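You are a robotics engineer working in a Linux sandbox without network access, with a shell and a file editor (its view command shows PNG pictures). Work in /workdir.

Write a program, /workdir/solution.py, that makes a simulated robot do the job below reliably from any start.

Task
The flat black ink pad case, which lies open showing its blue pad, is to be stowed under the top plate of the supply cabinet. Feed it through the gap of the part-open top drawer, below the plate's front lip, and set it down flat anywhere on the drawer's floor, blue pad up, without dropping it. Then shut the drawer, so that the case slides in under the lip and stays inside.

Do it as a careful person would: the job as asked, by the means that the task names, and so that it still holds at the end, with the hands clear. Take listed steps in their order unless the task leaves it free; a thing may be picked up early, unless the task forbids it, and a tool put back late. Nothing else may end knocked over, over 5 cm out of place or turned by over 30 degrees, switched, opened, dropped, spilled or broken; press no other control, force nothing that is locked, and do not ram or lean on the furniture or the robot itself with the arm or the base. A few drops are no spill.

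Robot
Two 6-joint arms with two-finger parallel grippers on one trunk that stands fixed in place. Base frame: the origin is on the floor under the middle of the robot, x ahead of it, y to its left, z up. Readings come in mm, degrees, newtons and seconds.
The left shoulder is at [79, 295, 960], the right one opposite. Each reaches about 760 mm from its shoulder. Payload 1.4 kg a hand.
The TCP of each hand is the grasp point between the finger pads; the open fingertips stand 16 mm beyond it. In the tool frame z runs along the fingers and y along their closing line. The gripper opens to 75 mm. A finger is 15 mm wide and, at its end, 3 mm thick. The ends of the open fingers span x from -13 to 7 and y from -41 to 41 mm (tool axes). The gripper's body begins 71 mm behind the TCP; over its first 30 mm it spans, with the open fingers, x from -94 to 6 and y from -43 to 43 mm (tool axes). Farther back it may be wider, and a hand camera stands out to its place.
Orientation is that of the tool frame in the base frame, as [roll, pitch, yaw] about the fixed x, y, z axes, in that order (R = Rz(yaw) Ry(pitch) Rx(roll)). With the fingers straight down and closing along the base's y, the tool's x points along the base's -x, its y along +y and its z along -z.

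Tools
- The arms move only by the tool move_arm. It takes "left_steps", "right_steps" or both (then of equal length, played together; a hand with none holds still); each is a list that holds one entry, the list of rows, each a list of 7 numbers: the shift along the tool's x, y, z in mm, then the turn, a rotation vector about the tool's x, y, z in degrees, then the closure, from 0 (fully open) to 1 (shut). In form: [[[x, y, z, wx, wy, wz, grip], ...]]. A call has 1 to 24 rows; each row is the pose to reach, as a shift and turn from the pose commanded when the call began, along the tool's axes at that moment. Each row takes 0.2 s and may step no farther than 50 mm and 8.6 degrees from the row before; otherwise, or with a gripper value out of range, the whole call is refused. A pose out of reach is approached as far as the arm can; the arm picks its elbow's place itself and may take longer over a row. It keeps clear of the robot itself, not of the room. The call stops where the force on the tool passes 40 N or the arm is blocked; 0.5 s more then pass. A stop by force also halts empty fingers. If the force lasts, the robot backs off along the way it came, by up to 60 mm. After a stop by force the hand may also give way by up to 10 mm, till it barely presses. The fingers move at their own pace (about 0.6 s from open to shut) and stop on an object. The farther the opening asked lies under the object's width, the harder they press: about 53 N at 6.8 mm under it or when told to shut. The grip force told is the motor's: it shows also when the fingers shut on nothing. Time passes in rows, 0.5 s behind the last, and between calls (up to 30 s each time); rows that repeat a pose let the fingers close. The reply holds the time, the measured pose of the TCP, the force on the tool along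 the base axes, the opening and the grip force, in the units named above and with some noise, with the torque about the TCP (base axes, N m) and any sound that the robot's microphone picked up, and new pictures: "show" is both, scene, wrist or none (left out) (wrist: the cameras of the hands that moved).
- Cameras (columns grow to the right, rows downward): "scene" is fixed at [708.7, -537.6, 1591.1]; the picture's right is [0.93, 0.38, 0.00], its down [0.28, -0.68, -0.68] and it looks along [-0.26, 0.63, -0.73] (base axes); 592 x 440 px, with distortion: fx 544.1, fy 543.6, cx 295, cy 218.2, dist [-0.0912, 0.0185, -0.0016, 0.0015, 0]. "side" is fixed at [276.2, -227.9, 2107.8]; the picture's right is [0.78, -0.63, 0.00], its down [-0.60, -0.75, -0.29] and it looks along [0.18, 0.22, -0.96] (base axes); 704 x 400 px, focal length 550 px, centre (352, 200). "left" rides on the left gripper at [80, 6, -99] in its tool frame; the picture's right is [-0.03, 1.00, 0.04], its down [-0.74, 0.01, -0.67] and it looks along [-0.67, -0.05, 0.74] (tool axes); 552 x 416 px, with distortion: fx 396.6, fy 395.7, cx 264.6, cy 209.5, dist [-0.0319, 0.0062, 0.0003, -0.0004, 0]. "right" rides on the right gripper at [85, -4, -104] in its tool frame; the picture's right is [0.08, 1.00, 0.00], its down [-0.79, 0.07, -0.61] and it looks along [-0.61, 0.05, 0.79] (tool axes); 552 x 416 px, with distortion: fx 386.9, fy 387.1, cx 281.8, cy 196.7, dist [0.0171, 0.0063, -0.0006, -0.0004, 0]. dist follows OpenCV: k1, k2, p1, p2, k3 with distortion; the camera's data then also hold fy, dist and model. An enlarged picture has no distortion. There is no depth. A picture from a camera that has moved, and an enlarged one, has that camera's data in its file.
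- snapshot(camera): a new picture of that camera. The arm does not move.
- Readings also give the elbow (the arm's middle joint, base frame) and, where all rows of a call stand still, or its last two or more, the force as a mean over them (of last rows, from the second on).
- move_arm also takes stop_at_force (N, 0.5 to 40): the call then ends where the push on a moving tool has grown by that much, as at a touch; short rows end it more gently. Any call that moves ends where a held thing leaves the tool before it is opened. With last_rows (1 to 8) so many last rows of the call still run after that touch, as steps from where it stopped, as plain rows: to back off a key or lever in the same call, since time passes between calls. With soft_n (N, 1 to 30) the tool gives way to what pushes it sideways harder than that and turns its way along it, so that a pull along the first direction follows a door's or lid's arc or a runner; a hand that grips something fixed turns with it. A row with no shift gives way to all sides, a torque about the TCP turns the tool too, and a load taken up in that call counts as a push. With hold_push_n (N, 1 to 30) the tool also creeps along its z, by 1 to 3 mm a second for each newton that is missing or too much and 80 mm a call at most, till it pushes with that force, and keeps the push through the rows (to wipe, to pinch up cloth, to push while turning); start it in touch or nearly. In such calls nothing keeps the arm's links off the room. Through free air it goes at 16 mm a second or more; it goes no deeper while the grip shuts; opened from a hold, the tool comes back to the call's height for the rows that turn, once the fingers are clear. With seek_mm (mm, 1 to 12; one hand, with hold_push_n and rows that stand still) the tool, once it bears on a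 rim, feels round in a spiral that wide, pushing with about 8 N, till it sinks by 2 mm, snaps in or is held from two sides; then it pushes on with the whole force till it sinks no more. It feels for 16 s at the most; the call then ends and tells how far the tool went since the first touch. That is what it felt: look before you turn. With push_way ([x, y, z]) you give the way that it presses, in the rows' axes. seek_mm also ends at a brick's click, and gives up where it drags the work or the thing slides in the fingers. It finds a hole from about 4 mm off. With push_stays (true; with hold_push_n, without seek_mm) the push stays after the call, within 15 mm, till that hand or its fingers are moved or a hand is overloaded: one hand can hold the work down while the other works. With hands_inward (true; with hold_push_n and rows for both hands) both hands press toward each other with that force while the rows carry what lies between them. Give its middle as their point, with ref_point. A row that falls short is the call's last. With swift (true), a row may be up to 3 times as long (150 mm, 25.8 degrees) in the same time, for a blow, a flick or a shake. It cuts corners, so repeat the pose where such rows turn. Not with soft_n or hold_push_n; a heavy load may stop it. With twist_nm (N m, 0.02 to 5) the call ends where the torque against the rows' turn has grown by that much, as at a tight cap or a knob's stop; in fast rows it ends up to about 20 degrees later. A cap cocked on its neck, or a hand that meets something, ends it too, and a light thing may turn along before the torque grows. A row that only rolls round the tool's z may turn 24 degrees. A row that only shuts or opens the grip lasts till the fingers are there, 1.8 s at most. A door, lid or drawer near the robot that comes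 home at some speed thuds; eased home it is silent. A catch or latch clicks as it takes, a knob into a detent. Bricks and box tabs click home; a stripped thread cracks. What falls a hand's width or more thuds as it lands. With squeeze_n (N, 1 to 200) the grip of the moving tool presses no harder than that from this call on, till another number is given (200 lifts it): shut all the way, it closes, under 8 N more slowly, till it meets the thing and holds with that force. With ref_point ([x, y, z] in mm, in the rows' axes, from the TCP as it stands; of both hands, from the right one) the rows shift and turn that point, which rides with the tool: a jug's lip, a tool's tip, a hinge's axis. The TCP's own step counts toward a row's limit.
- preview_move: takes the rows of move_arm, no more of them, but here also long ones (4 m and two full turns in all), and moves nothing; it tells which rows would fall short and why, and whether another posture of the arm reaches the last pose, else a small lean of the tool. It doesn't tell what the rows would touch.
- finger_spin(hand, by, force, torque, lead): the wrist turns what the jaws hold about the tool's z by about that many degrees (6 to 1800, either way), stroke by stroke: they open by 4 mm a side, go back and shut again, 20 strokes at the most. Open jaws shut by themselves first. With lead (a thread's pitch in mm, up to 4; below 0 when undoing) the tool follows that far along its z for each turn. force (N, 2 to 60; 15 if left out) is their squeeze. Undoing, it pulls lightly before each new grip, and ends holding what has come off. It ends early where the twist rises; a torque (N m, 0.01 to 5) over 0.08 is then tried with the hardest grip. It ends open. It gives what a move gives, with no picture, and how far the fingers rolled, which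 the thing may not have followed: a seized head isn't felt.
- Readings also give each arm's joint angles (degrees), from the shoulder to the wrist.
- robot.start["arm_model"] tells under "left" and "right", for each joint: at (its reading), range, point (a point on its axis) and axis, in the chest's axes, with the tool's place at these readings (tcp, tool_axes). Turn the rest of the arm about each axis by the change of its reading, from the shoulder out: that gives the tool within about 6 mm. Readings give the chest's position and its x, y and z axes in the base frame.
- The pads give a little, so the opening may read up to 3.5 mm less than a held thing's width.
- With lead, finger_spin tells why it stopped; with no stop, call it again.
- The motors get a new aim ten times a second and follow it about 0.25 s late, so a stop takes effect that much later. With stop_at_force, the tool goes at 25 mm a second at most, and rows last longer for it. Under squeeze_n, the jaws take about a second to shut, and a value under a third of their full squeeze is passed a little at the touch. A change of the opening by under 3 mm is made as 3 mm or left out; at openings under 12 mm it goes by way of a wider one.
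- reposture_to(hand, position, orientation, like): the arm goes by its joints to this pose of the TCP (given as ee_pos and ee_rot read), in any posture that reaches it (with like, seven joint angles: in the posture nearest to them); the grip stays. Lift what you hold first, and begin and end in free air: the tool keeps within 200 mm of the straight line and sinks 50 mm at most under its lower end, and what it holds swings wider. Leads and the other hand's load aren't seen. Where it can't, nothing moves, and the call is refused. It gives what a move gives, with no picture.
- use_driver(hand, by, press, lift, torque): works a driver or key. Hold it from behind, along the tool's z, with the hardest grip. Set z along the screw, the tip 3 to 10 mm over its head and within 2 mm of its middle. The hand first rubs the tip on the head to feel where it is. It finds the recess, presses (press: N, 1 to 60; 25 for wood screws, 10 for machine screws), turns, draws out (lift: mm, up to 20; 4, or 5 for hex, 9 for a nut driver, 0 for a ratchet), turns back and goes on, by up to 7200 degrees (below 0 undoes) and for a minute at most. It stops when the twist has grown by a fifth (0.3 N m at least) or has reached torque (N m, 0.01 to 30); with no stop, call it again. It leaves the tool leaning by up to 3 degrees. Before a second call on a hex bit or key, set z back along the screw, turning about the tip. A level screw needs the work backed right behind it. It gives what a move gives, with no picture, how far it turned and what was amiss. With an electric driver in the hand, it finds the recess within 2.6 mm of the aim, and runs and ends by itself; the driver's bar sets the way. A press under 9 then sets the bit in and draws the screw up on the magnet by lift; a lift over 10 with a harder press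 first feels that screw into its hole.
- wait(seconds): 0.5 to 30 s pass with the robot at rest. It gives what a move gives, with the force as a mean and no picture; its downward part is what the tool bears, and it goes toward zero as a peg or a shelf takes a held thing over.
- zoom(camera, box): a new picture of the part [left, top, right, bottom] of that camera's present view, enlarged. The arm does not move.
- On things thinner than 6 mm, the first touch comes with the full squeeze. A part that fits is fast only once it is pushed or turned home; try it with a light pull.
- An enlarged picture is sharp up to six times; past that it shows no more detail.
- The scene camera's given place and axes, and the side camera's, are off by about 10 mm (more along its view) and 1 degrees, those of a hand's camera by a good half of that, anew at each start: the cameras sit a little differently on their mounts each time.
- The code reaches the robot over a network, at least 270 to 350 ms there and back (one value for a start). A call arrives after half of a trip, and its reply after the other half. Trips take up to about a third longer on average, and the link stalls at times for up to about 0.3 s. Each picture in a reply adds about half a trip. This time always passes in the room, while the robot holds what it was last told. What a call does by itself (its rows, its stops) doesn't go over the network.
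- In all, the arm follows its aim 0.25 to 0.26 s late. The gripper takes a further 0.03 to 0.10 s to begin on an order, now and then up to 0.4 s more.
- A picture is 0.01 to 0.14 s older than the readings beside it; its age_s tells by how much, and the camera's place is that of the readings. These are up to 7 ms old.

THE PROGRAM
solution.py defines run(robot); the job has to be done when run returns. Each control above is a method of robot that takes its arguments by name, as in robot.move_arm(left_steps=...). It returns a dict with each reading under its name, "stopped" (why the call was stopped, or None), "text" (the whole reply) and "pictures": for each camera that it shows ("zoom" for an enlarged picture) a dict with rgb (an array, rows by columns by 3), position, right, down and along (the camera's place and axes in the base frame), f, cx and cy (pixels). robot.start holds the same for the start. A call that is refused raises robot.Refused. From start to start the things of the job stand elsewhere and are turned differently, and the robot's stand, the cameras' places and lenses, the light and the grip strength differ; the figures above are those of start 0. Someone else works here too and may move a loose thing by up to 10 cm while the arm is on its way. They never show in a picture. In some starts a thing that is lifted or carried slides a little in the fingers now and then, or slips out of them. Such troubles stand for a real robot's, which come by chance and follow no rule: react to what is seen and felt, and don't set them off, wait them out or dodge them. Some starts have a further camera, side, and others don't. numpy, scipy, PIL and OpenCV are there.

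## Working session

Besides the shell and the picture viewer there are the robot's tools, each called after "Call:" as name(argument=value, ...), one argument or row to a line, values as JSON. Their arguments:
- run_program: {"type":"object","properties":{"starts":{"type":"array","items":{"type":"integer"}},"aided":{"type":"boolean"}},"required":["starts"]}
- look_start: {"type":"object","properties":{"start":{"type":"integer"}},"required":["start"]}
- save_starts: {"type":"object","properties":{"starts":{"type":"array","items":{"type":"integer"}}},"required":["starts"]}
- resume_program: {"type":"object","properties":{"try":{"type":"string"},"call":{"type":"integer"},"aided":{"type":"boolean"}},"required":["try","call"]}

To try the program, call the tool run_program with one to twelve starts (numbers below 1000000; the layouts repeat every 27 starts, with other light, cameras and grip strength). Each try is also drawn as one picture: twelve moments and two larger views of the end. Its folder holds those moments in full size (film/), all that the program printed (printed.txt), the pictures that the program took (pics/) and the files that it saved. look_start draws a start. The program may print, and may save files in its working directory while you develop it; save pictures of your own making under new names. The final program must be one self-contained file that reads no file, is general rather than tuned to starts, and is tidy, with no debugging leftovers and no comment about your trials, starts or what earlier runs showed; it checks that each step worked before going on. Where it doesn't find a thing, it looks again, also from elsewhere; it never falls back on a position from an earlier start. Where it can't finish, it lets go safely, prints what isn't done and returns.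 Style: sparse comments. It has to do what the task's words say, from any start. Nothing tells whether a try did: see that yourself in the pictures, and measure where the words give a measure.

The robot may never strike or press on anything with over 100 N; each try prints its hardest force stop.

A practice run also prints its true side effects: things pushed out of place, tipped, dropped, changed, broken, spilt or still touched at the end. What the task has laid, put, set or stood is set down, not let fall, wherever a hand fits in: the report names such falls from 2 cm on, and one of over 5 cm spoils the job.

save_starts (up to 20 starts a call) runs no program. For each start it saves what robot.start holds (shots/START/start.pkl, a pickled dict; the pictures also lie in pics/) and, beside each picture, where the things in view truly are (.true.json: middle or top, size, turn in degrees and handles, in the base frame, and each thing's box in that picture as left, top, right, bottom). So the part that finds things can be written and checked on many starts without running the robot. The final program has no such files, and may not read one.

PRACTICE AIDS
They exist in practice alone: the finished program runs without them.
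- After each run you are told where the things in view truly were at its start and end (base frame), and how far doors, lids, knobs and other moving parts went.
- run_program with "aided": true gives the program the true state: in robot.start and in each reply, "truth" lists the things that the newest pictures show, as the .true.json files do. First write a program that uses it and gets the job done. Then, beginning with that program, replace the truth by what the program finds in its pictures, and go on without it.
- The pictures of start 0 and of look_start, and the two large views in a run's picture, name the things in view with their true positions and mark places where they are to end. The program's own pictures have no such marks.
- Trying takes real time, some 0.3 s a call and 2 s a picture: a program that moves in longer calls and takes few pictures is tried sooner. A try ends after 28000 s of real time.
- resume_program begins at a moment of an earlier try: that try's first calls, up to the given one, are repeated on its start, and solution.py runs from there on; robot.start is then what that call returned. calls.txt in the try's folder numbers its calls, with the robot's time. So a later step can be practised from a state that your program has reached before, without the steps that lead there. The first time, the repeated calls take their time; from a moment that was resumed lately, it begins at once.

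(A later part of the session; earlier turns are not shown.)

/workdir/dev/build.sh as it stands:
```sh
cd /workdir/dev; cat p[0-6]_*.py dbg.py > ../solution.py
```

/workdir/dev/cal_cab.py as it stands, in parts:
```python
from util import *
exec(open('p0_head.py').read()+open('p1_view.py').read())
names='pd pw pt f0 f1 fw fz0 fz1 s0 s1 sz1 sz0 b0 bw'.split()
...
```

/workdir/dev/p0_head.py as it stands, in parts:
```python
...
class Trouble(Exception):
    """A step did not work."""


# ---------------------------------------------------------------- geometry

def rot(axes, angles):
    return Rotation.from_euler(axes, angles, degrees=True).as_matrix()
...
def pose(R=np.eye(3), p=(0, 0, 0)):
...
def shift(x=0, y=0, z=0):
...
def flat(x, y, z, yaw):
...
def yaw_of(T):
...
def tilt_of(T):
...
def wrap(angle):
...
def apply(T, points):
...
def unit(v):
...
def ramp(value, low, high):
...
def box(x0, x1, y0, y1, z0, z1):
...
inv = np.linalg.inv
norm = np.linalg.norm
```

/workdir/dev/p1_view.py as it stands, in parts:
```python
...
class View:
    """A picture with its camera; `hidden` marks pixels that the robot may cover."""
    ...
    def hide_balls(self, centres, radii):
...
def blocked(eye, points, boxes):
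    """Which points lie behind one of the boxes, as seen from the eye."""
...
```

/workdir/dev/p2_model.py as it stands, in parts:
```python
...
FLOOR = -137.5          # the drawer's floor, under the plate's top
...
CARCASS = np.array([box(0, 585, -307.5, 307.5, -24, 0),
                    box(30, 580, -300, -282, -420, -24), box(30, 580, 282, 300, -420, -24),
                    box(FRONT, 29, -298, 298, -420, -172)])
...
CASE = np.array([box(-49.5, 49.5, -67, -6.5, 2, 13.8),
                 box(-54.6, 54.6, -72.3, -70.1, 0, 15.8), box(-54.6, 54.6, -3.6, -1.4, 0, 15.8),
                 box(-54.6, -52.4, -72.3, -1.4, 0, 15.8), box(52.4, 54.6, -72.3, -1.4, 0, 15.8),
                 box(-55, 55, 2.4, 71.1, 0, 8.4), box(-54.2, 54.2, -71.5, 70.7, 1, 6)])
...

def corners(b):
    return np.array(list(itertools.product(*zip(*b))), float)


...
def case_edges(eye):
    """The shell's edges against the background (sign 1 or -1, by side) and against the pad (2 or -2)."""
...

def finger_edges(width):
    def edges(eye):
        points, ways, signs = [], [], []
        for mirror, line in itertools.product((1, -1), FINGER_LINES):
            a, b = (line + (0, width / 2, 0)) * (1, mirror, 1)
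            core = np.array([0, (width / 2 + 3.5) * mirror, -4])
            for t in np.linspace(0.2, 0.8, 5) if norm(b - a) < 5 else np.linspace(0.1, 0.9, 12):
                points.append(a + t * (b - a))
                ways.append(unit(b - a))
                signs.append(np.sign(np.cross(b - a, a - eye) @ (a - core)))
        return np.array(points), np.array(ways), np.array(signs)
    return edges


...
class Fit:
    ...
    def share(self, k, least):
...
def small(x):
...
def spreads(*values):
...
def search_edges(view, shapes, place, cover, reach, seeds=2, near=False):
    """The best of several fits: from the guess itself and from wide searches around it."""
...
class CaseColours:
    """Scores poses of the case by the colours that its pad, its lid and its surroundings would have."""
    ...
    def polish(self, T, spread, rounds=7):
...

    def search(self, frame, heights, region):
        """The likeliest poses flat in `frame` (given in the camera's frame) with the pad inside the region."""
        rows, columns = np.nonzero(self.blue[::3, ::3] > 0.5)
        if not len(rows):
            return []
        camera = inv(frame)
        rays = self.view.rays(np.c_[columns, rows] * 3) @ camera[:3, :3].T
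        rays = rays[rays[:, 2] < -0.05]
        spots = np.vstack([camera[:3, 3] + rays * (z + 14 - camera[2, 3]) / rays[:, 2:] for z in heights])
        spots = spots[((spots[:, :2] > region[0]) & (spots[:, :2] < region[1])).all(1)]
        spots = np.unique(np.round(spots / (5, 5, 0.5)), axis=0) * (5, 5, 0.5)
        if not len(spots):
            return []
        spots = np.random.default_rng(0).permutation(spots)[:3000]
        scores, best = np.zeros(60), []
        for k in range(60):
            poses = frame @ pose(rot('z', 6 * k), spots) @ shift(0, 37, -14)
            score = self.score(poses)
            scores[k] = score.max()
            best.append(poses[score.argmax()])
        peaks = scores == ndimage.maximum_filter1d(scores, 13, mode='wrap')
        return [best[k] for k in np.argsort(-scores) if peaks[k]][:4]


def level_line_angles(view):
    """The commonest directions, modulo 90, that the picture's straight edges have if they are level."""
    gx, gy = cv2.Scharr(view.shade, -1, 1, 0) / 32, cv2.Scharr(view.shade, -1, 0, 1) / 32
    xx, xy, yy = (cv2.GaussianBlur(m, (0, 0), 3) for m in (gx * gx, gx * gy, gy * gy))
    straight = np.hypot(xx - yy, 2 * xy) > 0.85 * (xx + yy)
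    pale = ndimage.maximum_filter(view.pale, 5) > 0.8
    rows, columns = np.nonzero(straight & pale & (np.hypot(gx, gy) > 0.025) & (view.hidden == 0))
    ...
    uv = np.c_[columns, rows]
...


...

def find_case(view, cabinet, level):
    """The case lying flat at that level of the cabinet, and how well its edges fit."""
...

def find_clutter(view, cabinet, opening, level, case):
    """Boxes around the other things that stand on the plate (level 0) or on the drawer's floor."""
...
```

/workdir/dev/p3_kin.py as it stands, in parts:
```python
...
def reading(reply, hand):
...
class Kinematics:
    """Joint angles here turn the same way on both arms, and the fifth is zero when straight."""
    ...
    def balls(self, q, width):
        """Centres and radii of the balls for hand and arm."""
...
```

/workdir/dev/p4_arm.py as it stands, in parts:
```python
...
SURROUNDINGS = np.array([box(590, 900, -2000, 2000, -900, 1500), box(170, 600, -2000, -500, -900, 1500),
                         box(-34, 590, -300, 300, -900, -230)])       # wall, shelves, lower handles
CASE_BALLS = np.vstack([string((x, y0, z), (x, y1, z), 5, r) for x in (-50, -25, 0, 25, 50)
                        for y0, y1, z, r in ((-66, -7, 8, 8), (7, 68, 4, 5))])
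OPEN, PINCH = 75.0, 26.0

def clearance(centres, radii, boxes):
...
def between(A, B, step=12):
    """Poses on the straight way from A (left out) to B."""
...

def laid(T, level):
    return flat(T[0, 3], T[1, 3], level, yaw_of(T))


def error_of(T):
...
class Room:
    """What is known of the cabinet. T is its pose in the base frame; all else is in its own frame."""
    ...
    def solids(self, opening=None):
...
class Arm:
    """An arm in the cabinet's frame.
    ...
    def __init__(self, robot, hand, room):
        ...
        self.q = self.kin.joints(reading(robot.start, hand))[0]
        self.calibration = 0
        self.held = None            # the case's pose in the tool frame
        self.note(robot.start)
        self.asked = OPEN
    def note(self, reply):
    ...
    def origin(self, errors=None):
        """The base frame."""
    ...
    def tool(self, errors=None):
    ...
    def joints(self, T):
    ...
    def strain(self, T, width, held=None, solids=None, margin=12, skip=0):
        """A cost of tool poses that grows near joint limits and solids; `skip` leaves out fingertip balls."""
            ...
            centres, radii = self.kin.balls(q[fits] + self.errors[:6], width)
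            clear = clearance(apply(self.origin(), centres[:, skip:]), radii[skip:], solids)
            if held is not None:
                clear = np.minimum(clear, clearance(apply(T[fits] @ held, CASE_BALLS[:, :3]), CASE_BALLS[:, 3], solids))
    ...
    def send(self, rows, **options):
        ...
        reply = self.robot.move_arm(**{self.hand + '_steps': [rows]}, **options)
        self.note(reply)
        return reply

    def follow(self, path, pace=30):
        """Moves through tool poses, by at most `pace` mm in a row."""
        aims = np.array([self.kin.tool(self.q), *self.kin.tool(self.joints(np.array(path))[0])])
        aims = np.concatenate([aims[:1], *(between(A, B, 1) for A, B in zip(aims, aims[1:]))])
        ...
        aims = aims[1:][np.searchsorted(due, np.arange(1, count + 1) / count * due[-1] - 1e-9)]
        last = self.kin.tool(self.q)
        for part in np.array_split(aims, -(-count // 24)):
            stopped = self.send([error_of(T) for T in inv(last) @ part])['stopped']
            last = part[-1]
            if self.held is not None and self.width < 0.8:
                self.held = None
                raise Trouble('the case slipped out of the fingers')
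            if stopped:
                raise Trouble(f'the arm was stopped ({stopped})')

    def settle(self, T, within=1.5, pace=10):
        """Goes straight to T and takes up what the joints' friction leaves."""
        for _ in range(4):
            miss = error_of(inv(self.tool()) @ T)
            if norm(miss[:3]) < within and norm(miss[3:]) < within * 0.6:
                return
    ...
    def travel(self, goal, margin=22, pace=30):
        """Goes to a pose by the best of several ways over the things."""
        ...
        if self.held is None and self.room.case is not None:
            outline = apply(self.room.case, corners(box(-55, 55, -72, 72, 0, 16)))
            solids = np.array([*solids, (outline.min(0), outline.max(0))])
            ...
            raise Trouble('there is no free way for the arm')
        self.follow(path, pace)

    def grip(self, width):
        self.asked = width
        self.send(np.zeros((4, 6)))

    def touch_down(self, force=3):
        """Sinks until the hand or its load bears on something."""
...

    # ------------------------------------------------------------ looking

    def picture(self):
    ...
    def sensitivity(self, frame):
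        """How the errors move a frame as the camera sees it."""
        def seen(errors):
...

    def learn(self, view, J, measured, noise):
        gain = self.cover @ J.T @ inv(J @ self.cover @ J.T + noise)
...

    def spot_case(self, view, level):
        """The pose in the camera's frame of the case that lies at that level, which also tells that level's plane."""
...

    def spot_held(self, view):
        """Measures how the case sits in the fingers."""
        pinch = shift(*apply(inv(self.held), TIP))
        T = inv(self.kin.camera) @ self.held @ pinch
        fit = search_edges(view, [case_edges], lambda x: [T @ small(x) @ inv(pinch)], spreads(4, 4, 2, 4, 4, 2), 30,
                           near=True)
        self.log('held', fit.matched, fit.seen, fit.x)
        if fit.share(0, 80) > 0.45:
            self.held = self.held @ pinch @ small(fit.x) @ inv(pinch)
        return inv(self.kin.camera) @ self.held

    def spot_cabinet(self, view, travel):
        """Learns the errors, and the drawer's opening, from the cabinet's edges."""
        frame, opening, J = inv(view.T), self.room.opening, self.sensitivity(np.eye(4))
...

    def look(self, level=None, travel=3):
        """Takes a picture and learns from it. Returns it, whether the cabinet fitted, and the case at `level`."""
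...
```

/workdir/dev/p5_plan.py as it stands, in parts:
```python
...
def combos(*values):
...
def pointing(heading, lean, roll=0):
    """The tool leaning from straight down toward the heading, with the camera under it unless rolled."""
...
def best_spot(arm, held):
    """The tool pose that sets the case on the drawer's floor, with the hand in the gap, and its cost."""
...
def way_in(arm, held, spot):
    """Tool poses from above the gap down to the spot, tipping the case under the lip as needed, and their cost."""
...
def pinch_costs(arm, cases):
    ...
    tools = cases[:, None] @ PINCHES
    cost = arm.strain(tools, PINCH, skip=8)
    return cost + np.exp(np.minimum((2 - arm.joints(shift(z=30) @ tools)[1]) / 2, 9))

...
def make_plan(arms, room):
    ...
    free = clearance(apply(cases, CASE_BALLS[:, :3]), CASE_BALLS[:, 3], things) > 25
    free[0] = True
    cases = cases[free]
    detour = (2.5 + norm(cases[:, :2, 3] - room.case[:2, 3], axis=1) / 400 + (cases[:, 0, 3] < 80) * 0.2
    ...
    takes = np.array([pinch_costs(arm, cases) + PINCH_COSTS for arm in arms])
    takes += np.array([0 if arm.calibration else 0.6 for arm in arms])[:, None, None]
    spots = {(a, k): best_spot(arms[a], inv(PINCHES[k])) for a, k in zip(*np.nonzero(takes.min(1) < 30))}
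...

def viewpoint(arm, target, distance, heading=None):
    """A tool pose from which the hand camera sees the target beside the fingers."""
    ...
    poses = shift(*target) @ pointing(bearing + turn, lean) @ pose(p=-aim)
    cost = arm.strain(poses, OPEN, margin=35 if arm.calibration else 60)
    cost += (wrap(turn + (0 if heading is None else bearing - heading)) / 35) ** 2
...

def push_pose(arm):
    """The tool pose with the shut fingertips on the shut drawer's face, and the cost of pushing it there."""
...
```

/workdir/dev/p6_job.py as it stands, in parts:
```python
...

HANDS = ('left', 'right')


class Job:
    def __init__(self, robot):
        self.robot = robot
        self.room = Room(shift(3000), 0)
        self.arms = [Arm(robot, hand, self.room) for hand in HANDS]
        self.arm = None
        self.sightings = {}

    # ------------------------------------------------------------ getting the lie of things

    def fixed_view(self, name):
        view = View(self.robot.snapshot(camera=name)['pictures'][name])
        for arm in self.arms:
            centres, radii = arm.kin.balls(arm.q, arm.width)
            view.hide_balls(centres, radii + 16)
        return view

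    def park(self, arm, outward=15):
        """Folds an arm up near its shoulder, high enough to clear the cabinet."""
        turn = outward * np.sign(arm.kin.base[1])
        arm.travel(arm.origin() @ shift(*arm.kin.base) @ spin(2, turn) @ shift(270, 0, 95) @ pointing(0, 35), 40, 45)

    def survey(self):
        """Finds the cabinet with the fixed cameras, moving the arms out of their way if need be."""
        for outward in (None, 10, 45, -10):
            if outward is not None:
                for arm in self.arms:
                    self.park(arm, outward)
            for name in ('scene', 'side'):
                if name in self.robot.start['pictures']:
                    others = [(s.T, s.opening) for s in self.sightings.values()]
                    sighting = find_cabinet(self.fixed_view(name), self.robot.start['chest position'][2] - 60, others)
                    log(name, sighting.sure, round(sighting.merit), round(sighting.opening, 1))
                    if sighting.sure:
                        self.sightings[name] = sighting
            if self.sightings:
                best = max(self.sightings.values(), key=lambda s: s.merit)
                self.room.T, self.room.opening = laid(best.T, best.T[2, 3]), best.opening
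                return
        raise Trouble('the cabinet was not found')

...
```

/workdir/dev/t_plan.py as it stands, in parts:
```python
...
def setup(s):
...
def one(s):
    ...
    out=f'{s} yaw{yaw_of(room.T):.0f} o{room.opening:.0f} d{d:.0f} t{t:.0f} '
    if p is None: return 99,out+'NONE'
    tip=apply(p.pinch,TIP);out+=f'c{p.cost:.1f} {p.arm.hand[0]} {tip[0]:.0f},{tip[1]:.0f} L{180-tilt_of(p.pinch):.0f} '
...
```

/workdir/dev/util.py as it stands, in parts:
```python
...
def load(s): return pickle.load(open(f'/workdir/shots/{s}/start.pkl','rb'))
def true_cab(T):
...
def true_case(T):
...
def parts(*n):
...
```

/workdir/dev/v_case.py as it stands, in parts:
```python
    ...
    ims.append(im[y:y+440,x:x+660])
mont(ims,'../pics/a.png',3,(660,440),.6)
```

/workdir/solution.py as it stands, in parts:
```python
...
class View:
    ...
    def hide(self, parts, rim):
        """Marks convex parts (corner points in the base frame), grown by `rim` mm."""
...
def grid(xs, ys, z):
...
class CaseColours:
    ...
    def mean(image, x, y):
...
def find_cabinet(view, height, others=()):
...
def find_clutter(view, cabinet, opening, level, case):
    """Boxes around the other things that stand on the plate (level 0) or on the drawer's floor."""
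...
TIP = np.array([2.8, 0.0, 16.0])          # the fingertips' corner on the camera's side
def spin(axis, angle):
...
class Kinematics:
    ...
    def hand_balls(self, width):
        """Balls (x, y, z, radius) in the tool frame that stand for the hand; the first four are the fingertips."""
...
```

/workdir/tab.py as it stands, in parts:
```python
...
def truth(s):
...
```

```bash
cd /workdir/dev && python3 t_plan.py "range(100)" 4; cd ..; python3 - <<'E'
import sys;sys.path.insert(0,'dev')
from util import *
import collections
c=collections.defaultdict(list)
for s in range(100):
    T=truth(s);M,o=true_cab(T);M[:3,3]+=M[:3,0]*26+[0,0,101.3]
    for k,v in T.items():
        if 'centre' in v:c[k].append(np.r_[(np.linalg.inv(M)@np.r_[v['centre'],1])[:3],o])
for k,v in c.items():v=np.array(v);print(k,len(v),v.min(0),v.max(0),(v[:,0]+v[:,3]).min(),(v[:,0]+v[:,3]).max())
E
```

```text
8 yaw44 o185 d601 t0 c5.1 l 28,70 L29 [-86. 200.] 2.6 0.4 tilt20
10 yaw46 o185 d592 t1 c6.9 l 54,24 L50 STOP [ 65. 102.]
18 yaw48 o185 d622 t1 c18.9 l -54,24 L41 STOP [ 95. 194.]
19 yaw3 o175 d684 t1 c12.5 r -54,24 L60 STOP [65. 10.]
20 yaw51 o151 d551 t1 c9.4 l -54,24 L29 STOP [ 95. 148.]
21 yaw-89 o212 d749 t1 NONE
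23 yaw-89 o212 d582 t1 c5.4 r 54,24 L36 STOP [95. 56.]
29 yaw45 o185 d619 t1 c5.5 l 28,70 L41 [-70.  -0.] 0.2 0.4 tilt20
37 yaw46 o153 d635 t0 NONE
38 yaw-87 o206 d777 t1 NONE
39 yaw-47 o164 d910 t0 NONE
40 yaw6 o185 d725 t1 NONE
41 yaw-45 o220 d687 t1 c8.0 l -28,70 L60 STOP [  65. -220.]
44 yaw43 o166 d656 t1 c5.5 l 28,70 L41 [-68.  25.] 0.7 1.4 tilt20
45 yaw48 o185 d575 t1 c5.4 l -54,24 L36 STOP [ 95. 102.]
48 yaw-89 o218 d749 t1 NONE
50 yaw46 o185 d644 t0 c8.0 l -28,70 L41 STOP [ 95. 148.]
51 yaw47 o150 d525 t1 c5.8 l -54,24 L41 [-60.  25.] 1.7 2.8 tilt25
54 yaw-90 o185 d624 t1 c37.7 r -54,24 L41 [-70.   0.] 0.3 0.3 tilt10
59 yaw41 o158 d436 t1 c5.1 l 54,24 L41 [-69.   0.] 1.2 2.7 tilt25
61 yaw51 o154 d492 t1 c4.6 l -54,24 L41 [-62.   0.] 1.4 2.0 tilt25
63 yaw-46 o156 d813 t1 NONE
64 yaw46 o185 d592 t1 c7.0 l 54,24 L50 STOP [ 65. 102.]
69 yaw47 o185 d648 t0 NONE
71 yaw43 o159 d656 t1 c5.8 l 28,70 L41 [-65.  25.] 1.0 1.7 tilt20
72 yaw48 o154 d649 t1 NONE
74 yaw51 o185 d551 t1 c5.8 l -54,24 L29 STOP [125. 240.]
75 yaw45 o185 d544 t1 c5.0 l 0,70 L36 [-102.   75.] 2.0 1.3 tilt20
76 yaw45 o185 d553 t1 c7.2 l -54,24 L36 STOP [ 95. 240.]
77 yaw-89 o206 d581 t1 c5.4 r 54,24 L36 STOP [95. 56.]
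79 yaw39 o155 d518 t1 c4.1 l -54,24 L41 [-63.   0.] 1.1 1.8 tilt25
81 yaw45 o162 d666 t0 c7.1 l -54,48 L41 [-67.  50.] 0.9 3.8 tilt10
86 yaw-95 o220 d806 t1 NONE
89 yaw-91 o185 d731 t1 NONE
94 yaw6 o185 d725 t1 NONE
95 yaw-90 o222 d650 t1 NONE
96 yaw47 o172 d648 t0 NONE
97 yaw49 o185 d654 t1 NONE
99 yaw48 o150 d649 t1 NONE
[ 1.7  2.6  6.9 99. ] 12
ink pad 100 [ 60.   25.8   7.7 149.8] [121.7 262.4   8.7 221.9] 215.16176586315373 330.3500168227772
top supply cabinet drawer 100 [  -2.9   -1.2 -119.3  149.8] [  69.     1.7 -118.3  221.9] 217.57663273815126 219.59507928762952
roll of clear tape 55 [  25.7  114.3 -126.3  150.1] [ 141.2  194.9 -125.3  221.5] 210.6946637592116 326.17684970357556
rubber stamp 14 [245.  -42.   38.7 150.8] [246.6 162.6  39.7 221.9] 396.72140487395944 468.0
pen 5 [ 123.1  -46.  -133.3  152.9] [ 192.4    2.3 -132.3  221.9] 339.0 345.38252207218056
notebook cover 3 [ 101.7 -174.  -274.3  185. ] [ 127.  -171.4 -274.3  218.4] 312.0 320.30268529859177
sample notebook 1 [  99.7 -172.4 -278.3  211.6] [  99.7 -172.4 -278.3  211.6] 311.2931357648071 311.2931357648071
binding coil 1 [  99.   163.4 -277.3  185. ] [  99.   163.4 -277.3  185. ] 283.97578133068424 283.97578133068424
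wrapped notebook pack 1 [ 368.8 -691.   173.7  206.3] [ 368.8 -691.   173.7  206.3] 575.1199447541246 575.1199447541246
```

```bash
cd /workdir/dev && mkdir -p old && cp p*.py old/ && python3 - <<'E'
import re
def sub(f,a,b,n=1):
    s=open(f).read();assert s.count(a)>=1,(f,a);open(f,'w').write(s.replace(a,b,n))
def cut(f,a,b,new):
    s=open(f).read();i=s.index(a);j=s.index(b,i) if b else len(s);open(f,'w').write(s[:i]+new+s[j:])

# ---- p2
cut('p2_model.py','    def search(self, frame, heights, region):','def level_line_angles','''    def pad_spots(self, frame, level, doubt=0):
        """Where in the cabinet the blue pixels would be, if they showed a case at that level."""
        rows, columns = np.nonzero(self.blue[::3, ::3] > 0.5)
        if not len(rows):
            return np.zeros((0, 3))
        eye = inv(frame)[:3, 3]
        rays = self.view.rays(np.c_[columns, rows] * 3) @ frame[:3, :3]
        rays = rays[rays[:, 2] < -0.05]
        spots = np.vstack([eye + rays * (level + 14 + z - eye[2]) / rays[:, 2:]
                           for z in np.linspace(-1.5, 1.5, 5) * doubt])
        possible = ~blocked(eye, spots, CARCASS[:1]) if level else spots[:, 0] > -40
        spots = spots[possible & (np.abs(spots[:, :2] - (150, 0)) < (450, 350)).all(1)]
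        return np.unique(np.round(spots / (5, 5, 0.5)), axis=0) * (5, 5, 0.5)

    def search(self, frame, level, doubt):
        """The likeliest poses of a case that lies at that level."""
        spots = np.random.default_rng(0).permutation(self.pad_spots(frame, level, doubt))[:3000]
        if len(spots) < 8:
            return []
        scores, best = np.zeros(60), []
        for k in range(60):
            poses = frame @ pose(rot('z', 6 * k), spots) @ shift(0, 37, -14)
            score = self.score(poses)
            scores[k] = score.max()
            best.append(poses[score.argmax()])
        peaks = scores == ndimage.maximum_filter1d(scores, 13, mode='wrap')
        return [best[k] for k in np.argsort(-scores) if peaks[k]][:3]


''')
cut('p2_model.py','def find_case(view, cabinet, level):','def find_clutter','''def find_case(view, frame, spread, slack, known=None):
    """The case's pose, if it is in view, and how well its edges fit. `frame` is the cabinet as the camera has it.

    The colours are matched within `spread` of lying flat, and then the edges within `slack` of that.
    """
    colours, options = CaseColours(view), []
    guesses = [guess for level in (0, FLOOR) for guess in colours.search(frame, level, spread[2])]
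    if not guesses:
        return None, 0
    for guess in guesses if known is None else [*guesses, frame @ known]:
        rough, score = colours.polish(guess, np.array(spread))
        case = inv(frame) @ rough
        shape = under_plate(case) if level_of(case) else case_edges
        fit = search_edges(view, [shape], lambda x: [rough @ small(x)], spreads(slack), 25, near=True)
        usual = known is not None and abs(wrap(yaw_of(case) - yaw_of(known))) < 45
        options.append((fit.merit + 60 * score + 15 * usual, rough @ small(fit.x), score, fit.share(0, 70)))
    _, T, score, quality = max(options, key=lambda option: option[0])
    log('   case', round(score, 2), round(quality, 2), [round(o[0]) for o in options])
    return (T, quality) if score > 0.5 and quality > 0.5 else (None, 0)


''')
sub('p2_model.py','def finger_edges(width):','''def under_plate(case):
    def edges(eye):
        points, ways, sign = case_edges(eye)
        keep = ~blocked(apply(case, eye), apply(case, points), CARCASS[:1])
        return points[keep], ways[keep], sign[keep]
    return edges


def finger_edges(width):''')
sub('p2_model.py','def corners(b):','''def level_of(case):
    return 0 if case[2, 3] > FLOOR / 2 else FLOOR


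def corners(b):''')
E
cat > t_case.py <<'E'
import os;os.environ['OMP_NUM_THREADS']=os.environ['OPENBLAS_NUM_THREADS']='1'
from util import *
log=lambda *a:None
exec(parts(0,1,2,3,4,5))
import time,multiprocessing as mp
cv2.setNumThreads(1)
R={r[:2]:r for r in pickle.load(open('cab.pkl','rb'))}
def view_of(s,name):
    d=load(s);v=View(d['pictures'][name])
    for h in('left','right'):
        k=Kinematics(d,h);c,r=k.balls(k.joints(reading(d,h))[0],75);v.hide_balls(c,r+16)
    return v
def one(key):
    s,name=key;r=R[key];Tr=truth(s);M,o=true_cab(Tr);M=M@shift(26,0,101.3);K=laid(inv(M)@true_case(Tr),0)
    v=view_of(s,name);fr=inv(v.T)@r[8];sp=(5,5,1,.3,.3,4);c,q=find_case(v,fr,sp,sp)
    if c is not None:c=inv(fr)@c
    e=(999,999) if c is None else (norm((c-K)[:3,3]),abs(wrap(yaw_of(c)-yaw_of(K))))
    return s,name,round(float(q),2),round(e[0]),round(e[1])
if __name__=='__main__':
    O=mp.Pool(2).map(one,sorted(R),4)
    print([o for o in O if o[2]<=0.6 or o[3]>12 or o[4]>10])
E
time python3 t_case.py
```

```text
[(3, 'side', 0.0, 999, 999), (5, 'side', 0.0, 999, 999), (30, 'scene', 0.0, 999, 999), (32, 'scene', 0.0, 999, 999), (32, 'side', 0.0, 999, 999), (43, 'side', 0.0, 999, 999), (79, 'side', 0.0, 999, 999), (99, 'side', 0.98, 14, 0)]
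real	0m58.464s
user	1m51.057s
sys	0m2.534s
```

```bash
cd /workdir/dev && cat > ed.py <<'E'
def sub(f,a,b,n=1):
    s=open(f).read();assert s.count(a)>=1,(f,a);open(f,'w').write(s.replace(a,b,n))
def cut(f,a,b,new):
    s=open(f).read();i=s.index(a);j=s.index(b,i) if b else len(s);open(f,'w').write(s[:i]+new+s[j:])
E
python3 - <<'E'
from ed import *
f='p4_arm.py'
sub(f,"CASE_BALLS =","""TRUNK = np.array([box(-200, 160, -500, 500, 750, 890), box(-90, 70, -80, 80, 0, 1600)])       # base frame
PARKED = {'left': box(-120, 380, 225, 460, 890, 1340), 'right': box(-120, 380, -460, -225, 890, 1340)}
CASE_BALLS =""")
sub(f,"""        self.calibration = 0
        self.held = None            # the case's pose in the tool frame
""","""        self.body = np.array([*TRUNK, *(b for other, b in PARKED.items() if other != hand)])
        self.calibration = 0        # how well the hand camera's place is known
        self.ready = False          # whether the hand camera has seen the cabinet
        self.held = None            # the case's pose in the tool frame
        self.trail = []             # the way that the hand has come
""")
sub(f,"""            clear = clearance(apply(self.origin(), centres[:, skip:]), radii[skip:], solids)
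""","""            clear = np.minimum(clearance(apply(self.origin(), centres[:, skip:]), radii[skip:], solids),
                               clearance(centres, radii, self.body))
""")
cut(f,"        last = self.kin.tool(self.q)\n","    def settle",'''        last = self.kin.tool(self.q)
        for part in np.array_split(aims, -(-count // 24)):
            self.trail.append(self.q)
            stopped = self.send([error_of(T) for T in inv(last) @ part])['stopped']
            done = norm((part - self.kin.tool(self.q))[:, :3, 3], axis=1).argmin()
            self.trail.extend(self.kin.joints(part[:done])[0])
            last = part[-1]
            if stopped:
                raise Trouble(f'the arm was stopped ({stopped})')

    def retrace(self):
        """Goes back along the trail."""
        self.follow(self.origin() @ self.kin.tool(np.array(self.trail[::-1]) + self.errors[:6]), 12)

''')
sub(f,"""        self.note(reply)
        return reply
""","""        self.note(reply)
        if self.held is not None and self.width < 0.8:
            self.held = None
            raise Trouble('the case slipped out of the fingers')
        return reply
""")
sub(f,"""        self.follow(path, pace)

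    def grip""","""        self.follow(path, pace)
        if norm((self.tool() - goal)[:3, 3]) > 45:
            raise Trouble('the arm did not get to its goal')

    def grip""")
cut(f,"    def touch_down","    # ------------------------------------------------------------ looking",'''    def press(self, way=(0, 0, -1), force=3, rows=4):
        """Creeps that way until the hand or its load bears on something."""
        for _ in range(10):
            before = self.tool()
            self.send(np.zeros((rows, 6)), hold_push_n=force, push_way=(way @ before[:3, :3]).tolist())
            if way @ (self.tool() - before)[:3, 3] < 1.5:
                return

    def rise(self, height=25):
        self.follow([shift(z=height) @ self.tool()], 8)

''')
sub(f,"def follow(self, path, pace=30):","def follow(self, path, pace=30, **options):")
sub(f,"for T in inv(last) @ part])['stopped']","for T in inv(last) @ part], **options)['stopped']")
cut(f,"    def spot_case","    def spot_held",'''    def spot_case(self, view):
        """The lying case's pose in the camera's frame. On the plate, it also tells the plate's plane."""
        J = self.sensitivity(shift(*self.tool()[:2, 3]))
        doubt = np.sqrt(np.diag(J @ self.cover @ J.T))
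        spread = (6, 6, doubt[2] + 2, *[doubt[3:5].max() + 0.7] * 2, 4)
        T = find_case(view, inv(view.T), spread, (8, 8, 8, 3, 3, 3), self.room.case)[0]
        if T is not None and level_of(view.T @ T) == 0:
            expected = laid(view.T @ T)
            J = self.sensitivity(expected)[2:5]
            noise = spreads(1.5, 1, 1) * max(1, norm(T[:3, 3]) / 150) ** 3
            gain = self.cover @ J.T @ inv(J @ self.cover @ J.T + noise)
            self.errors = self.errors + gain @ error_of(inv(expected) @ view.T @ T)[2:5]
            self.cover = self.cover - gain @ J @ self.cover
            view.T = self.tool() @ self.kin.camera
        return T

''')
cut(f,"    def learn","    def spot_case","")
cut(f,"    def spot_held","    def spot_cabinet",'''    def spot_held(self, view):
        """Measures how the case sits in the fingers; it may have slid since the last look."""
        pinch = shift(*apply(inv(self.held), TIP))
        T = inv(self.kin.camera) @ self.held @ pinch
        for cover, reach in ((spreads(4, 4, 2, 4, 4, 2), 30), (spreads(7, 7, 3, 10, 10, 3), 70)):
            fit = search_edges(view, [case_edges], lambda x: [T @ small(x) @ inv(pinch)], cover, reach, near=True)
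            self.log('held', fit.matched, fit.seen, fit.x)
            if fit.share(0, 80) > 0.6:
                self.held = self.held @ pinch @ small(fit.x) @ inv(pinch)
                break
        return inv(self.kin.camera) @ self.held

''')
cut(f,"    def look(","    def log",'''    def look(self, for_case=True, travel=3):
        """Takes a picture and learns from it. Returns it, whether the cabinet fitted, and the case if seen."""
        view, case = self.picture(), None
        if for_case:
            case = self.spot_case(view) if self.held is None else self.spot_held(view)
        if case is not None:
            view.hide([apply(view.T @ case, CASE_OUTLINE)], 3)
        fitted = self.spot_cabinet(view, travel)
        self.ready |= fitted
        return view, fitted, None if case is None else view.T @ case

''')
sub(f,"apply(self.room.case, corners(box(-55, 55, -72, 72, 0, 16)))","apply(self.room.case, CASE_OUTLINE)")
sub(f,"OPEN, PINCH =","CASE_OUTLINE = corners(box(-55, 55, -72, 72, 0, 16))\nOPEN, PINCH =")
sub(f,'''def laid(T, level):
    return flat(T[0, 3], T[1, 3], level, yaw_of(T))
''','''def laid(case):
    return flat(case[0, 3], case[1, 3], level_of(case), yaw_of(case))


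def lies_flat(case):
    return tilt_of(case) < 6 and abs(case[2, 3] - level_of(case)) < 11
''')

f='p5_plan.py'
sub(f,"""    cost = arm.strain(tools, PINCH, skip=8)
""","""    tips = apply(tools, TIP)
    overhang = np.maximum(-tips[..., 0], np.abs(tips[..., 1]) - 307) * (tips[..., 2] > FLOOR / 2)
    cost = arm.strain(tools, PINCH, skip=8) + 30 * ramp(overhang, 0, 15)
""")
sub(f,"""    free[0] = True
""","""    free &= level_of(room.case) == 0
    free[0] = True
""")
sub(f,"0 if arm.calibration else 0.6","0 if arm.ready else 0.6")
sub(f,"margin=35 if arm.calibration else 60","margin=35 if arm.ready else 60")
sub(f,"def viewpoint(",'''def drag_poses(arm, case):
    """Tool poses that press the shut fingertips on the case and draw it nearer over the plate, and their cost."""
    spots = np.vstack([grid((-36, 0, 36), (20, 50), 3), grid((-42, 0, 42), (-60, -20), 15)])
    k, turn, lean, roll = combos(range(len(spots)), (-15, 0, 15), (15, 30, 40, 48, 55), (-90, -65, 0, 65, 90))
    points = apply(case, spots)[k]
    R = pointing(arm.bearing(case[:3, 3]) + turn, lean, roll)
    tips = apply(R, arm.kin.hand_balls(0)[:4, :3])
    poses = pose(p=points - np.c_[tips[..., :2].mean(1), tips[..., 2].min(1)]) @ R
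    cost = arm.strain(poses, 0, skip=8) + arm.strain(shift(z=25) @ poses, 0, skip=8)
    cost += 6 * (spots[k, 1] < 0) + (lean / 50) ** 2 + (roll / 150) ** 2
    cost[(points[:, 0] < 12) | (np.abs(points[:, 1]) > 295)] = np.inf
    start, point = poses[cost.argmin()], points[cost.argmin()]
    ways = grid((70, 95, 120), np.arange(-230, 231, 23), point[2]) - point
    swept = pose(p=np.linspace(0.25, 1, 4)[:, None, None] * ways) @ case
    free = clearance(apply(swept, CASE_BALLS[:, :3]), CASE_BALLS[:, 3], [*SURROUNDINGS, *arm.room.clutter[0]]).min(0)
    ends = swept[-1, :, :2, 3]
    remote = norm(ends - apply(arm.origin(), arm.kin.base)[:2], axis=1)
    price = np.abs(remote - 500) / 50 + norm(ways, axis=1) / 150 + 20 * ramp(-free, -30, 0)
    price[(ends[:, 0] < 58) | (np.abs(ends[:, 1]) > 250) | (norm(ways, axis=1) < 35)] = np.inf
    return start, shift(*ways[price.argmin()]) @ start, cost.min() + price.min()


def viewpoint(''')

f='p6_job.py'
cut(f,"class Job:",None,'''class Job:
    def __init__(self, robot):
        self.robot = robot
        self.room = Room(shift(3000), 0)
        self.arms = [Arm(robot, hand, self.room) for hand in ('left', 'right')]
        self.arm = None
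        self.sightings = {}

    # ------------------------------------------------------------ getting the lie of things

    def fixed_view(self, name):
        view = View(self.robot.snapshot(camera=name)['pictures'][name])
        for arm in self.arms:
            centres, radii = arm.kin.balls(arm.q, arm.width)
            view.hide_balls(centres, radii + 16)
        return view

    def survey(self):
        """Finds the cabinet with the fixed cameras, moving the arms out of their way if need be."""
        for outward in (None, 15, 45, -10):
            if outward is not None:
                for arm in self.arms:
                    park(arm, outward)
            for name in ('scene', 'side'):
                if name in self.robot.start['pictures']:
                    others = [(s.T, s.opening) for s in self.sightings.values()]
                    sighting = find_cabinet(self.fixed_view(name), self.robot.start['chest position'][2] - 60, others)
                    log(name, sighting.sure, round(sighting.merit), round(sighting.opening, 1))
                    if sighting.sure:
                        self.sightings[name] = sighting
            if self.sightings:
                best = max(self.sightings.values(), key=lambda s: s.merit)
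                self.room.T, self.room.opening = flat(*best.T[:3, 3], yaw_of(best.T)), best.opening
                return
        raise Trouble('the cabinet was not found')

    def glance(self):
        """Looks for the case, and for what stands about, with the fixed cameras."""
        room, best, spread = self.room, 0, (5, 5, 1, 0.3, 0.3, 4)
        for name, sighting in self.sightings.items():
            view = self.fixed_view(name)
            frame = inv(view.T) @ sighting.T
            case, quality = find_case(view, frame, spread, spread)
            if quality > best:
                room.case, best = laid(inv(frame) @ case), quality
            for level in (0, FLOOR):
                if not room.clutter[level] and room.case is not None:
                    room.clutter[level] = find_clutter(view, sighting.T, room.opening, level, room.case)

    def engage(self, arm):
        """Makes this the working arm, and lets it learn its errors from a look into the drawer."""
        room = self.room
        if arm is not self.arm:
            park(self.arms[arm is self.arms[0]])
            self.arm = arm
        if arm.ready:
            return
        side = np.clip(arm.bearing(np.zeros(3)) * 2, -60, 60)
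        for target, heading in (((-30, 0, -70), side), ((0, 0, -30), side / 2), ((60, 0, 0), side)):
            if view_from(arm, target, 370, heading):
                view, fitted, _ = arm.look(False, 5)
                if fitted:
                    room.clutter[FLOOR] += find_clutter(view, np.eye(4), room.opening, FLOOR, room.case)
                if arm.ready and arm.calibration:
                    break
        if not arm.ready:
            raise Trouble('the hand camera does not make out the cabinet')

    def locate(self):
        """Finds the case with the hand camera: where it is thought to be, or else anywhere on plate or floor."""
        room = self.room
        if room.case is None:
            self.glance()
        places = [] if room.case is None else [room.case[:3, 3]]
        places += [(x, y, z) for x, z in ((90, 0), (-50, FLOOR), (250, 0)) for y in (200, 60, -80, -220)]
        self.engage(self.arm or min(self.arms, key=lambda arm: norm(apply(arm.origin(), arm.kin.base) - places[0])))
        askew, hints = None, 0
        while places:
            place = places.pop(0)
            if not view_from(self.arm, place, 250 if room.case is not None and not place[2] else 320):
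                continue
            view, _, case = self.arm.look()
            if case is not None:
                log('seen', case[:3, 3], yaw_of(case), 'tilt', tilt_of(case))
                if lies_flat(case) or askew is not None:
                    room.case = laid(case) if lies_flat(case) else case
                    return
                askew = case
                places.insert(0, case[:3, 3] + (0, 0, 20))
            elif hints < 3:
                for level in (FLOOR, 0):
                    blue = CaseColours(view).pad_spots(inv(view.T), level)
                    if len(blue) > 3:
                        places.insert(0, (*np.median(blue, 0)[:2], level))
                        hints += 1
        room.case = None
        raise Trouble('the case was not found')

    # ------------------------------------------------------------ handling the case

    def come_down(self, aim):
        """Lowers the hand to a pose that is given in the case's frame, looking again just above it."""
        arm, room = self.arm, self.room
        arm.travel(shift(z=30) @ room.case @ aim)
        for _ in range(3):
            before, case = room.case @ aim, arm.look()[2]
            room.case = laid(case) if case is not None and lies_flat(case) else case
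            if case is None or norm((room.case @ aim - before)[:3, 3]) > 25:
                raise Trouble('the case is no longer where it was')
            if norm((room.case @ aim - arm.tool())[:2, 3]) < 6:
                break
            arm.settle(shift(z=30) @ room.case @ aim, 3)
        arm.settle(shift(z=10) @ room.case @ aim)
        arm.press()
        log('touch', apply(inv(room.case) @ arm.tool(), TIP) - apply(aim, TIP), arm.force)

    def drag(self):
        """Draws the case nearer with the fingertips, where it lies badly for a pinch."""
        arm, room = self.arm, self.room
        start, end, _ = drag_poses(arm, room.case)
        log('drag', apply(inv(room.case) @ start, TIP), round(180 - tilt_of(start)), (end - start)[:3, 3], arm.joints(start))
        arm.asked = 0
        self.come_down(inv(room.case) @ start)
        way = shift(*(end - start)[:3, 3])
        room.case = way @ room.case
        arm.follow([way @ arm.tool()], 10, hold_push_n=5, push_way=(-arm.tool()[2, :3]).tolist())
        log('dragged', (arm.tool() - end)[:3, 3], arm.force)
        arm.rise(50)

    def pick(self, pinch):
        arm = self.arm
        arm.asked = PINCH
        self.come_down(pinch)
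        arm.grip(0)
        log('grip', arm.width)
        if not 0.8 < arm.width < 5:
            arm.grip(PINCH)
            arm.rise(35)
            raise Trouble('the fingers missed the rim of the lid')
        arm.held, self.room.case = inv(pinch), None
        arm.rise(18)
        arm.trail = [arm.q]
        arm.look()

    def release(self):
        """Lowers the case until it bears, and lets go."""
        arm = self.arm
        arm.press()
        case = arm.tool() @ arm.held
        log('down', case[:3, 3], tilt_of(case), arm.force)
        arm.held, self.room.case = None, laid(case)
        arm.grip(14)
        arm.rise()

    def set_down(self, case):
        arm = self.arm
        arm.settle(shift(z=8) @ case @ inv(arm.held), 2.5)
        if not lies_flat(shift(z=-8) @ arm.tool() @ arm.held):
            raise Trouble('the case does not come down flat')
        self.release()

    def lay(self, case):
        self.arm.travel(shift(z=18) @ case @ inv(self.arm.held), 12, 20)
        self.arm.look()
        self.set_down(case)

    def feed(self):
        """Takes the case through the gap and sets it on the drawer's floor."""
        arm = self.arm
        for _ in range(2):
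            spot, cost = best_spot(arm, arm.held)
            way, narrowness = way_in(arm, arm.held, spot)
            log('spot', apply(spot, TIP), round(cost, 2), round(narrowness, 2), tilt_of(way @ arm.held).max())
            if cost + narrowness > 30:
                raise Trouble('the case, held like this, does not fit through the gap')
            arm.travel(way[0], 15, 20)
            cases, spot = way @ arm.held, spot @ arm.held
            arm.look()
        for part in np.split(cases, (4, 8)):
            arm.settle(part[0] @ inv(arm.held), 2.5)
            arm.follow(part[1:] @ inv(arm.held), 10)
            arm.look()
        self.set_down(spot)

    def carry(self, plan):
        """Picks the case up and sets it down as planned; failing that, where it came from."""
        arm, source = self.arm, self.room.case
        self.pick(plan.pinch)
        try:
            if level_of(source):
                self.lay(best_spot(arm, arm.held)[0] @ arm.held)
            elif plan.stopover is None:
                self.feed()
            else:
                self.lay(plan.stopover)
        finally:
            if arm.held is not None:
                arm.retrace()
                self.release()

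    def next_step(self):
        arms, room = self.arms, self.room
        plan = make_plan(arms, room)
        cost, arm = (np.inf, None) if plan is None else (plan.cost, plan.arm)
        if plan is not None:
            log('plan', plan.arm.hand, round(plan.cost, 1), apply(plan.pinch, TIP), round(180 - tilt_of(plan.pinch)), plan.stopover is not None)
        if cost > 8 and self.drags < 3 and not level_of(room.case):
            drags = [drag_poses(arm, room.case)[2] for arm in arms]
            log('drags', drags)
            if min(drags) + 5 * self.drags < cost:
                plan, arm = None, arms[np.argmin(drags)]
        if arm is None:
            raise Hopeless('the case is out of reach')
        if arm is not self.arm:
            self.engage(arm)
        elif plan is None:
            self.drag()
            self.drags += 1
        else:
            self.carry(plan)

    def stow(self):
        self.drags = 0
        for _ in range(14):
            try:
                self.locate()
                if level_of(self.room.case) and lies_flat(self.room.case):
                    return
                self.next_step()
            except Trouble as trouble:
                print('Trying again:', trouble)
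                log('TROUBLE', trouble)
        raise Hopeless('the case does not lie flat in the drawer')

    # ------------------------------------------------------------ the drawer

    def push(self, force):
        """Pushes the drawer home with the shut fingertips on its face."""
        room = self.room
        costs = [push_pose(arm)[1] + 1.5 * (arm is not self.arm) for arm in self.arms]
        if min(costs) == np.inf:
            raise Hopeless('the drawer is out of reach')
        self.engage(self.arms[np.argmin(costs)])
        arm, home = self.arm, push_pose(self.arm)[0]
        log('push', arm.hand, np.round(costs, 1), apply(home, TIP), home[:3, 2], arm.joints(home)[0])
        arm.asked = 0
        arm.travel(shift(-room.opening - 30) @ home)
        room.case, room.clutter[FLOOR] = None, []
        try:
            for stop in np.arange(25, room.opening, 60)[::-1]:
                arm.follow(between(arm.tool(), shift(-stop) @ home), 8)
            arm.press((1, 0, 0), force, 8)
        finally:
            log('pushed', (arm.tool() - home)[:3, 3], arm.force)
            room.opening = np.clip(home[0, 3] - arm.tool()[0, 3], 0, room.opening)
            arm.follow([shift(-100) @ arm.tool()], 20)

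    def is_shut(self):
        """Measures the drawer's opening with the hand camera."""
        for target in (None, (0, 0, -60), (0, 150, -60), (0, -150, -60)):
            if (target is None or view_from(self.arm, target, 300)) and self.arm.look(False, 8)[1]:
                break
        log('opening', self.room.opening)
        return self.room.opening < 8

    def shut(self):
        for force in (10, 18, 28, 28):
            try:
                self.push(force)
                if self.is_shut():
                    return
            except Trouble as trouble:
                print('Trying again:', trouble)
        raise Hopeless('the drawer does not go home')

    def finish(self):
        """Lets go of the case, if it is still held, and takes the hand away."""
        if self.arm is not None:
            if self.arm.held is not None:
                self.release()
            park(self.arm)


def run(robot):
    job, undone = Job(robot), 'The case is not stowed and the drawer is not shut'
    try:
        job.survey()
        job.stow()
        undone = 'The case is in the drawer, but the drawer is not shut'
        job.shut()
    except (Trouble, Hopeless, robot.Refused) as trouble:
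        print(f'{undone}: {trouble}.')
    try:
        job.finish()
    except (Trouble, robot.Refused) as trouble:
        print(f'The hand is not parked: {trouble}.')
''')
sub(f,"HANDS = ('left', 'right')\n\n\n","")
sub('p0_head.py','''    """A step did not work."""
''','''    """A step did not work."""


class Hopeless(Exception):
    """Trying again would not help."""
''')
f='p5_plan.py'
cut(f,"def viewpoint(","def push_pose",'''def park(arm, outward=15):
    """Folds an arm up near its shoulder, high enough to clear the cabinet."""
    turn = outward * np.sign(arm.kin.base[1])
    arm.travel(arm.origin() @ shift(*arm.kin.base) @ spin(2, turn) @ shift(270, 0, 95) @ pointing(0, 35), 40, 45)


def view_from(arm, target, distance, heading=None):
    """Takes the open hand to where its camera sees the target beside the fingers; tells whether it got there."""
    bearing = arm.bearing(np.array(target))
    turn, lean, scale = combos(np.arange(-75, 76, 15), np.arange(0, 75, 8), (0.85, 1, 1.2, 1.45, 1.8))
    aim = arm.kin.camera[:3, 3] + (distance * scale)[:, None] * unit(np.array([-0.52, 0, 1]))
    poses = shift(*target) @ pointing(bearing + turn, lean) @ pose(p=-aim)
    cost = arm.strain(poses, OPEN, margin=35 if arm.ready else 60)
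    cost += (wrap(turn + (0 if heading is None else bearing - heading)) / 35) ** 2
    cost += ((lean - 12) / 20) ** 2 + (2 * (scale - 1)) ** 2
    arm.asked = OPEN
    try:
        arm.travel(poses[cost.argmin()], 22 if arm.ready else 45, 40)
    except Trouble as trouble:
        log('no view', trouble)
        return False
    return True


''')
E
sh build.sh; python3 -c "import ast;ast.parse(open('/workdir/solution.py').read())"; sed -i 's/laid(inv(M)@true_case(Tr),0)/laid(inv(M)@true_case(Tr))/' t_plan.py t_case.py; python3 - <<'E'
from ed import *
sub('t_plan.py',"    if p is None: return 99,out+'NONE'","""    pc=[round(float(push_pose(a)[1]),1) for a in arms];out+=f'push{pc} '
    if p is None or p.cost>8:
        D=[drag_poses(a,room.case) for a in arms];i=np.argmin([d[2] for d in D]);st,en,c=D[i]
        out+=f'[{p and round(p.cost,1)} DRAG {"lr"[i]} c{c:.1f} {apply(inv(room.case)@st,TIP)[:2].round()} L{180-tilt_of(st):.0f} {(en-st)[:2,3].round()}] '
        room.case=shift(*(en-st)[:3,3])@room.case;p=make_plan(arms,room)
        if p is not None:p.cost+=100
    if p is None: return 199,out+'NONE'""")
E
python3 t_plan.py "range(100)" 7
```

```text
18 yaw48 o185 d622 t1 push[0.5, 0.2] [18.9 DRAG l c7.9 [-31.  17.] L40 [-52. 115.]] c101.4 l 54,24 L36 [-70.  -0.] 0.1 0.3 tilt10
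19 yaw3 o175 d684 t0 push[0.2, 0.4] [12.5 DRAG l c10.0 [31. 51.] L40 [38. -2.]] c116.8 r -54,48 L60 STOP [65. 10.]
20 yaw51 o151 d551 t1 push[0.5, 0.2] [9.4 DRAG l c0.8 [-39.  16.] L30 [-33.  35.]] c105.5 l 54,24 L41 [-61.   0.] 1.7 2.6 tilt25
21 yaw-89 o212 d749 t1 push[inf, 1.1] [None DRAG r c4.4 [-39.  45.] L48 [   9. -163.]] c102.1 r 0,70 L36 [-80.   0.] 0.0 0.3 tilt15
37 yaw46 o153 d635 t0 push[0.5, 0.2] [None DRAG l c3.3 [-30.  19.] L40 [-4. 47.]] c121.9 l 54,24 L50 STOP [ 65. 102.]
38 yaw-87 o206 d777 t1 push[inf, 0.8] [None DRAG r c8.0 [-37.  44.] L55 [ 34. -61.]] NONE
39 yaw-47 o164 d910 t0 push[0.2, 0.5] [None DRAG l cinf [-35.  26.] L15 [ -28. -151.]] NONE
40 yaw6 o185 d725 t0 push[0.3, inf] [None DRAG l c6.5 [-31.  17.] L55 [   4. -140.]] NONE
41 yaw-45 o220 d687 t1 push[0.2, inf] [8.0 DRAG l c5.1 [-33.  15.] L40 [  37. -167.]] c103.5 l -28,70 L41 [-95. -25.] 0.4 0.3 tilt15
48 yaw-89 o218 d749 t1 push[inf, 1.2] [None DRAG r c4.5 [-39.  45.] L48 [   9. -163.]] c102.1 r 0,70 L36 [-83.   0.] 0.0 0.3 tilt10
50 yaw46 o185 d644 t0 push[0.4, inf] [8.0 DRAG l c2.7 [-35.  44.] L30 [-45.  60.]] c107.4 l 0,70 L36 STOP [ 95. 194.]
54 yaw-90 o185 d624 t1 push[0.7, 1.4] [37.7 DRAG r c2.0 [-31.  18.] L40 [  35. -120.]] c101.1 r -54,24 L29 [-70.  -0.] 0.1 0.3 tilt15
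63 yaw-46 o156 d813 t1 push[inf, 0.2] [None DRAG l cinf [-40.  16.] L15 [ 28. -29.]] NONE
69 yaw47 o185 d648 t0 push[0.5, 0.3] [None DRAG l c11.6 [ 6. 20.] L48 [-32. 126.]] c104.2 l 54,24 L41 [-94.  25.] 1.6 1.4 tilt5
72 yaw48 o154 d649 t1 push[0.4, 0.2] [None DRAG l c2.3 [-31.  18.] L48 [-52. 137.]] c104.7 l 54,24 L41 [-62.   0.] 1.5 2.0 tilt25
76 yaw45 o185 d553 t1 push[0.5, 0.2] c7.2 l -54,24 L36 STOP [ 95. 240.]
81 yaw45 o162 d666 t0 push[0.4, 0.4] c7.1 l -54,48 L41 [-67.  50.] 0.9 3.8 tilt10
86 yaw-95 o220 d806 t1 push[inf, 0.4] [None DRAG l cinf [-33.  25.] L15 [ -12. -143.]] NONE
89 yaw-91 o185 d731 t1 push[inf, 0.5] [None DRAG r c3.8 [-37.  44.] L48 [  52. -357.]] c101.2 r 54,24 L29 [-70.  -0.] 0.1 0.3 tilt10
94 yaw6 o185 d725 t0 push[0.3, inf] [None DRAG l c6.5 [-31.  17.] L55 [   4. -140.]] NONE
95 yaw-90 o222 d650 t1 push[inf, 1.2] [None DRAG r c2.4 [-30.  18.] L40 [  38. -168.]] c101.3 r -54,24 L29 [-96. -25.] 0.0 0.5 tilt30
96 yaw47 o172 d648 t0 push[0.5, 0.2] [None DRAG l c2.7 [ 6. 20.] L48 [-33. 126.]] c108.2 l 54,24 L36 STOP [ 95. 240.]
97 yaw49 o185 d654 t1 push[0.5, 0.2] [None DRAG l c2.7 [-40.  52.] L40 [ 10. 114.]] NONE
99 yaw48 o150 d649 t1 push[0.4, 0.2] [None DRAG l c2.2 [-30.  19.] L40 [-51. 138.]] c105.7 l 54,24 L41 [-61.   0.] 1.7 2.7 tilt25
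[  1.7   2.6   6.9 107.5] 11
```

```bash
cd /workdir/dev && cat > v_top.py <<'E'
from t_plan import *
ims=[]
for s in eval(sys.argv[1]):
    room,arms=setup(s);im=np.full((330,330,3),255,np.uint8)
    P=lambda p:(int(165-p[1]/5),int(150-p[0]/5))
    for b in room.solids():cv2.rectangle(im,P(b[0]),P(b[1]),(150,150,150))
    for b in room.clutter[0]:cv2.rectangle(im,P(b[0]),P(b[1]),(0,120,255))
    for b,col in((CASE[0],(255,0,0)),(CASE[5],(0,0,0))):cv2.fillConvexPoly(im,cv2.convexHull(np.array([P(p) for p in apply(room.case,corners(b))])),col)
    for a in arms:
        c=apply(a.origin(),a.kin.base);cv2.circle(im,P(c),5,(0,0,255),-1)
        for r in(600,760):cv2.circle(im,P(c),r//5,(0,160,0) if a.hand=='left' else (200,0,200))
    cv2.putText(im,str(s),(5,20),0,.7,(0,0,0));ims.append(cv2.copyMakeBorder(im,1,1,1,1,0))
while len(ims)%4:ims.append(ims[0]*0)
cv2.imwrite('../pics/a.png',np.vstack([np.hstack(ims[i:i+4]) for i in range(0,len(ims),4)]))
E
python3 v_top.py "19,40,38,39,63,86,37,97"
```

```text
(no output)
```

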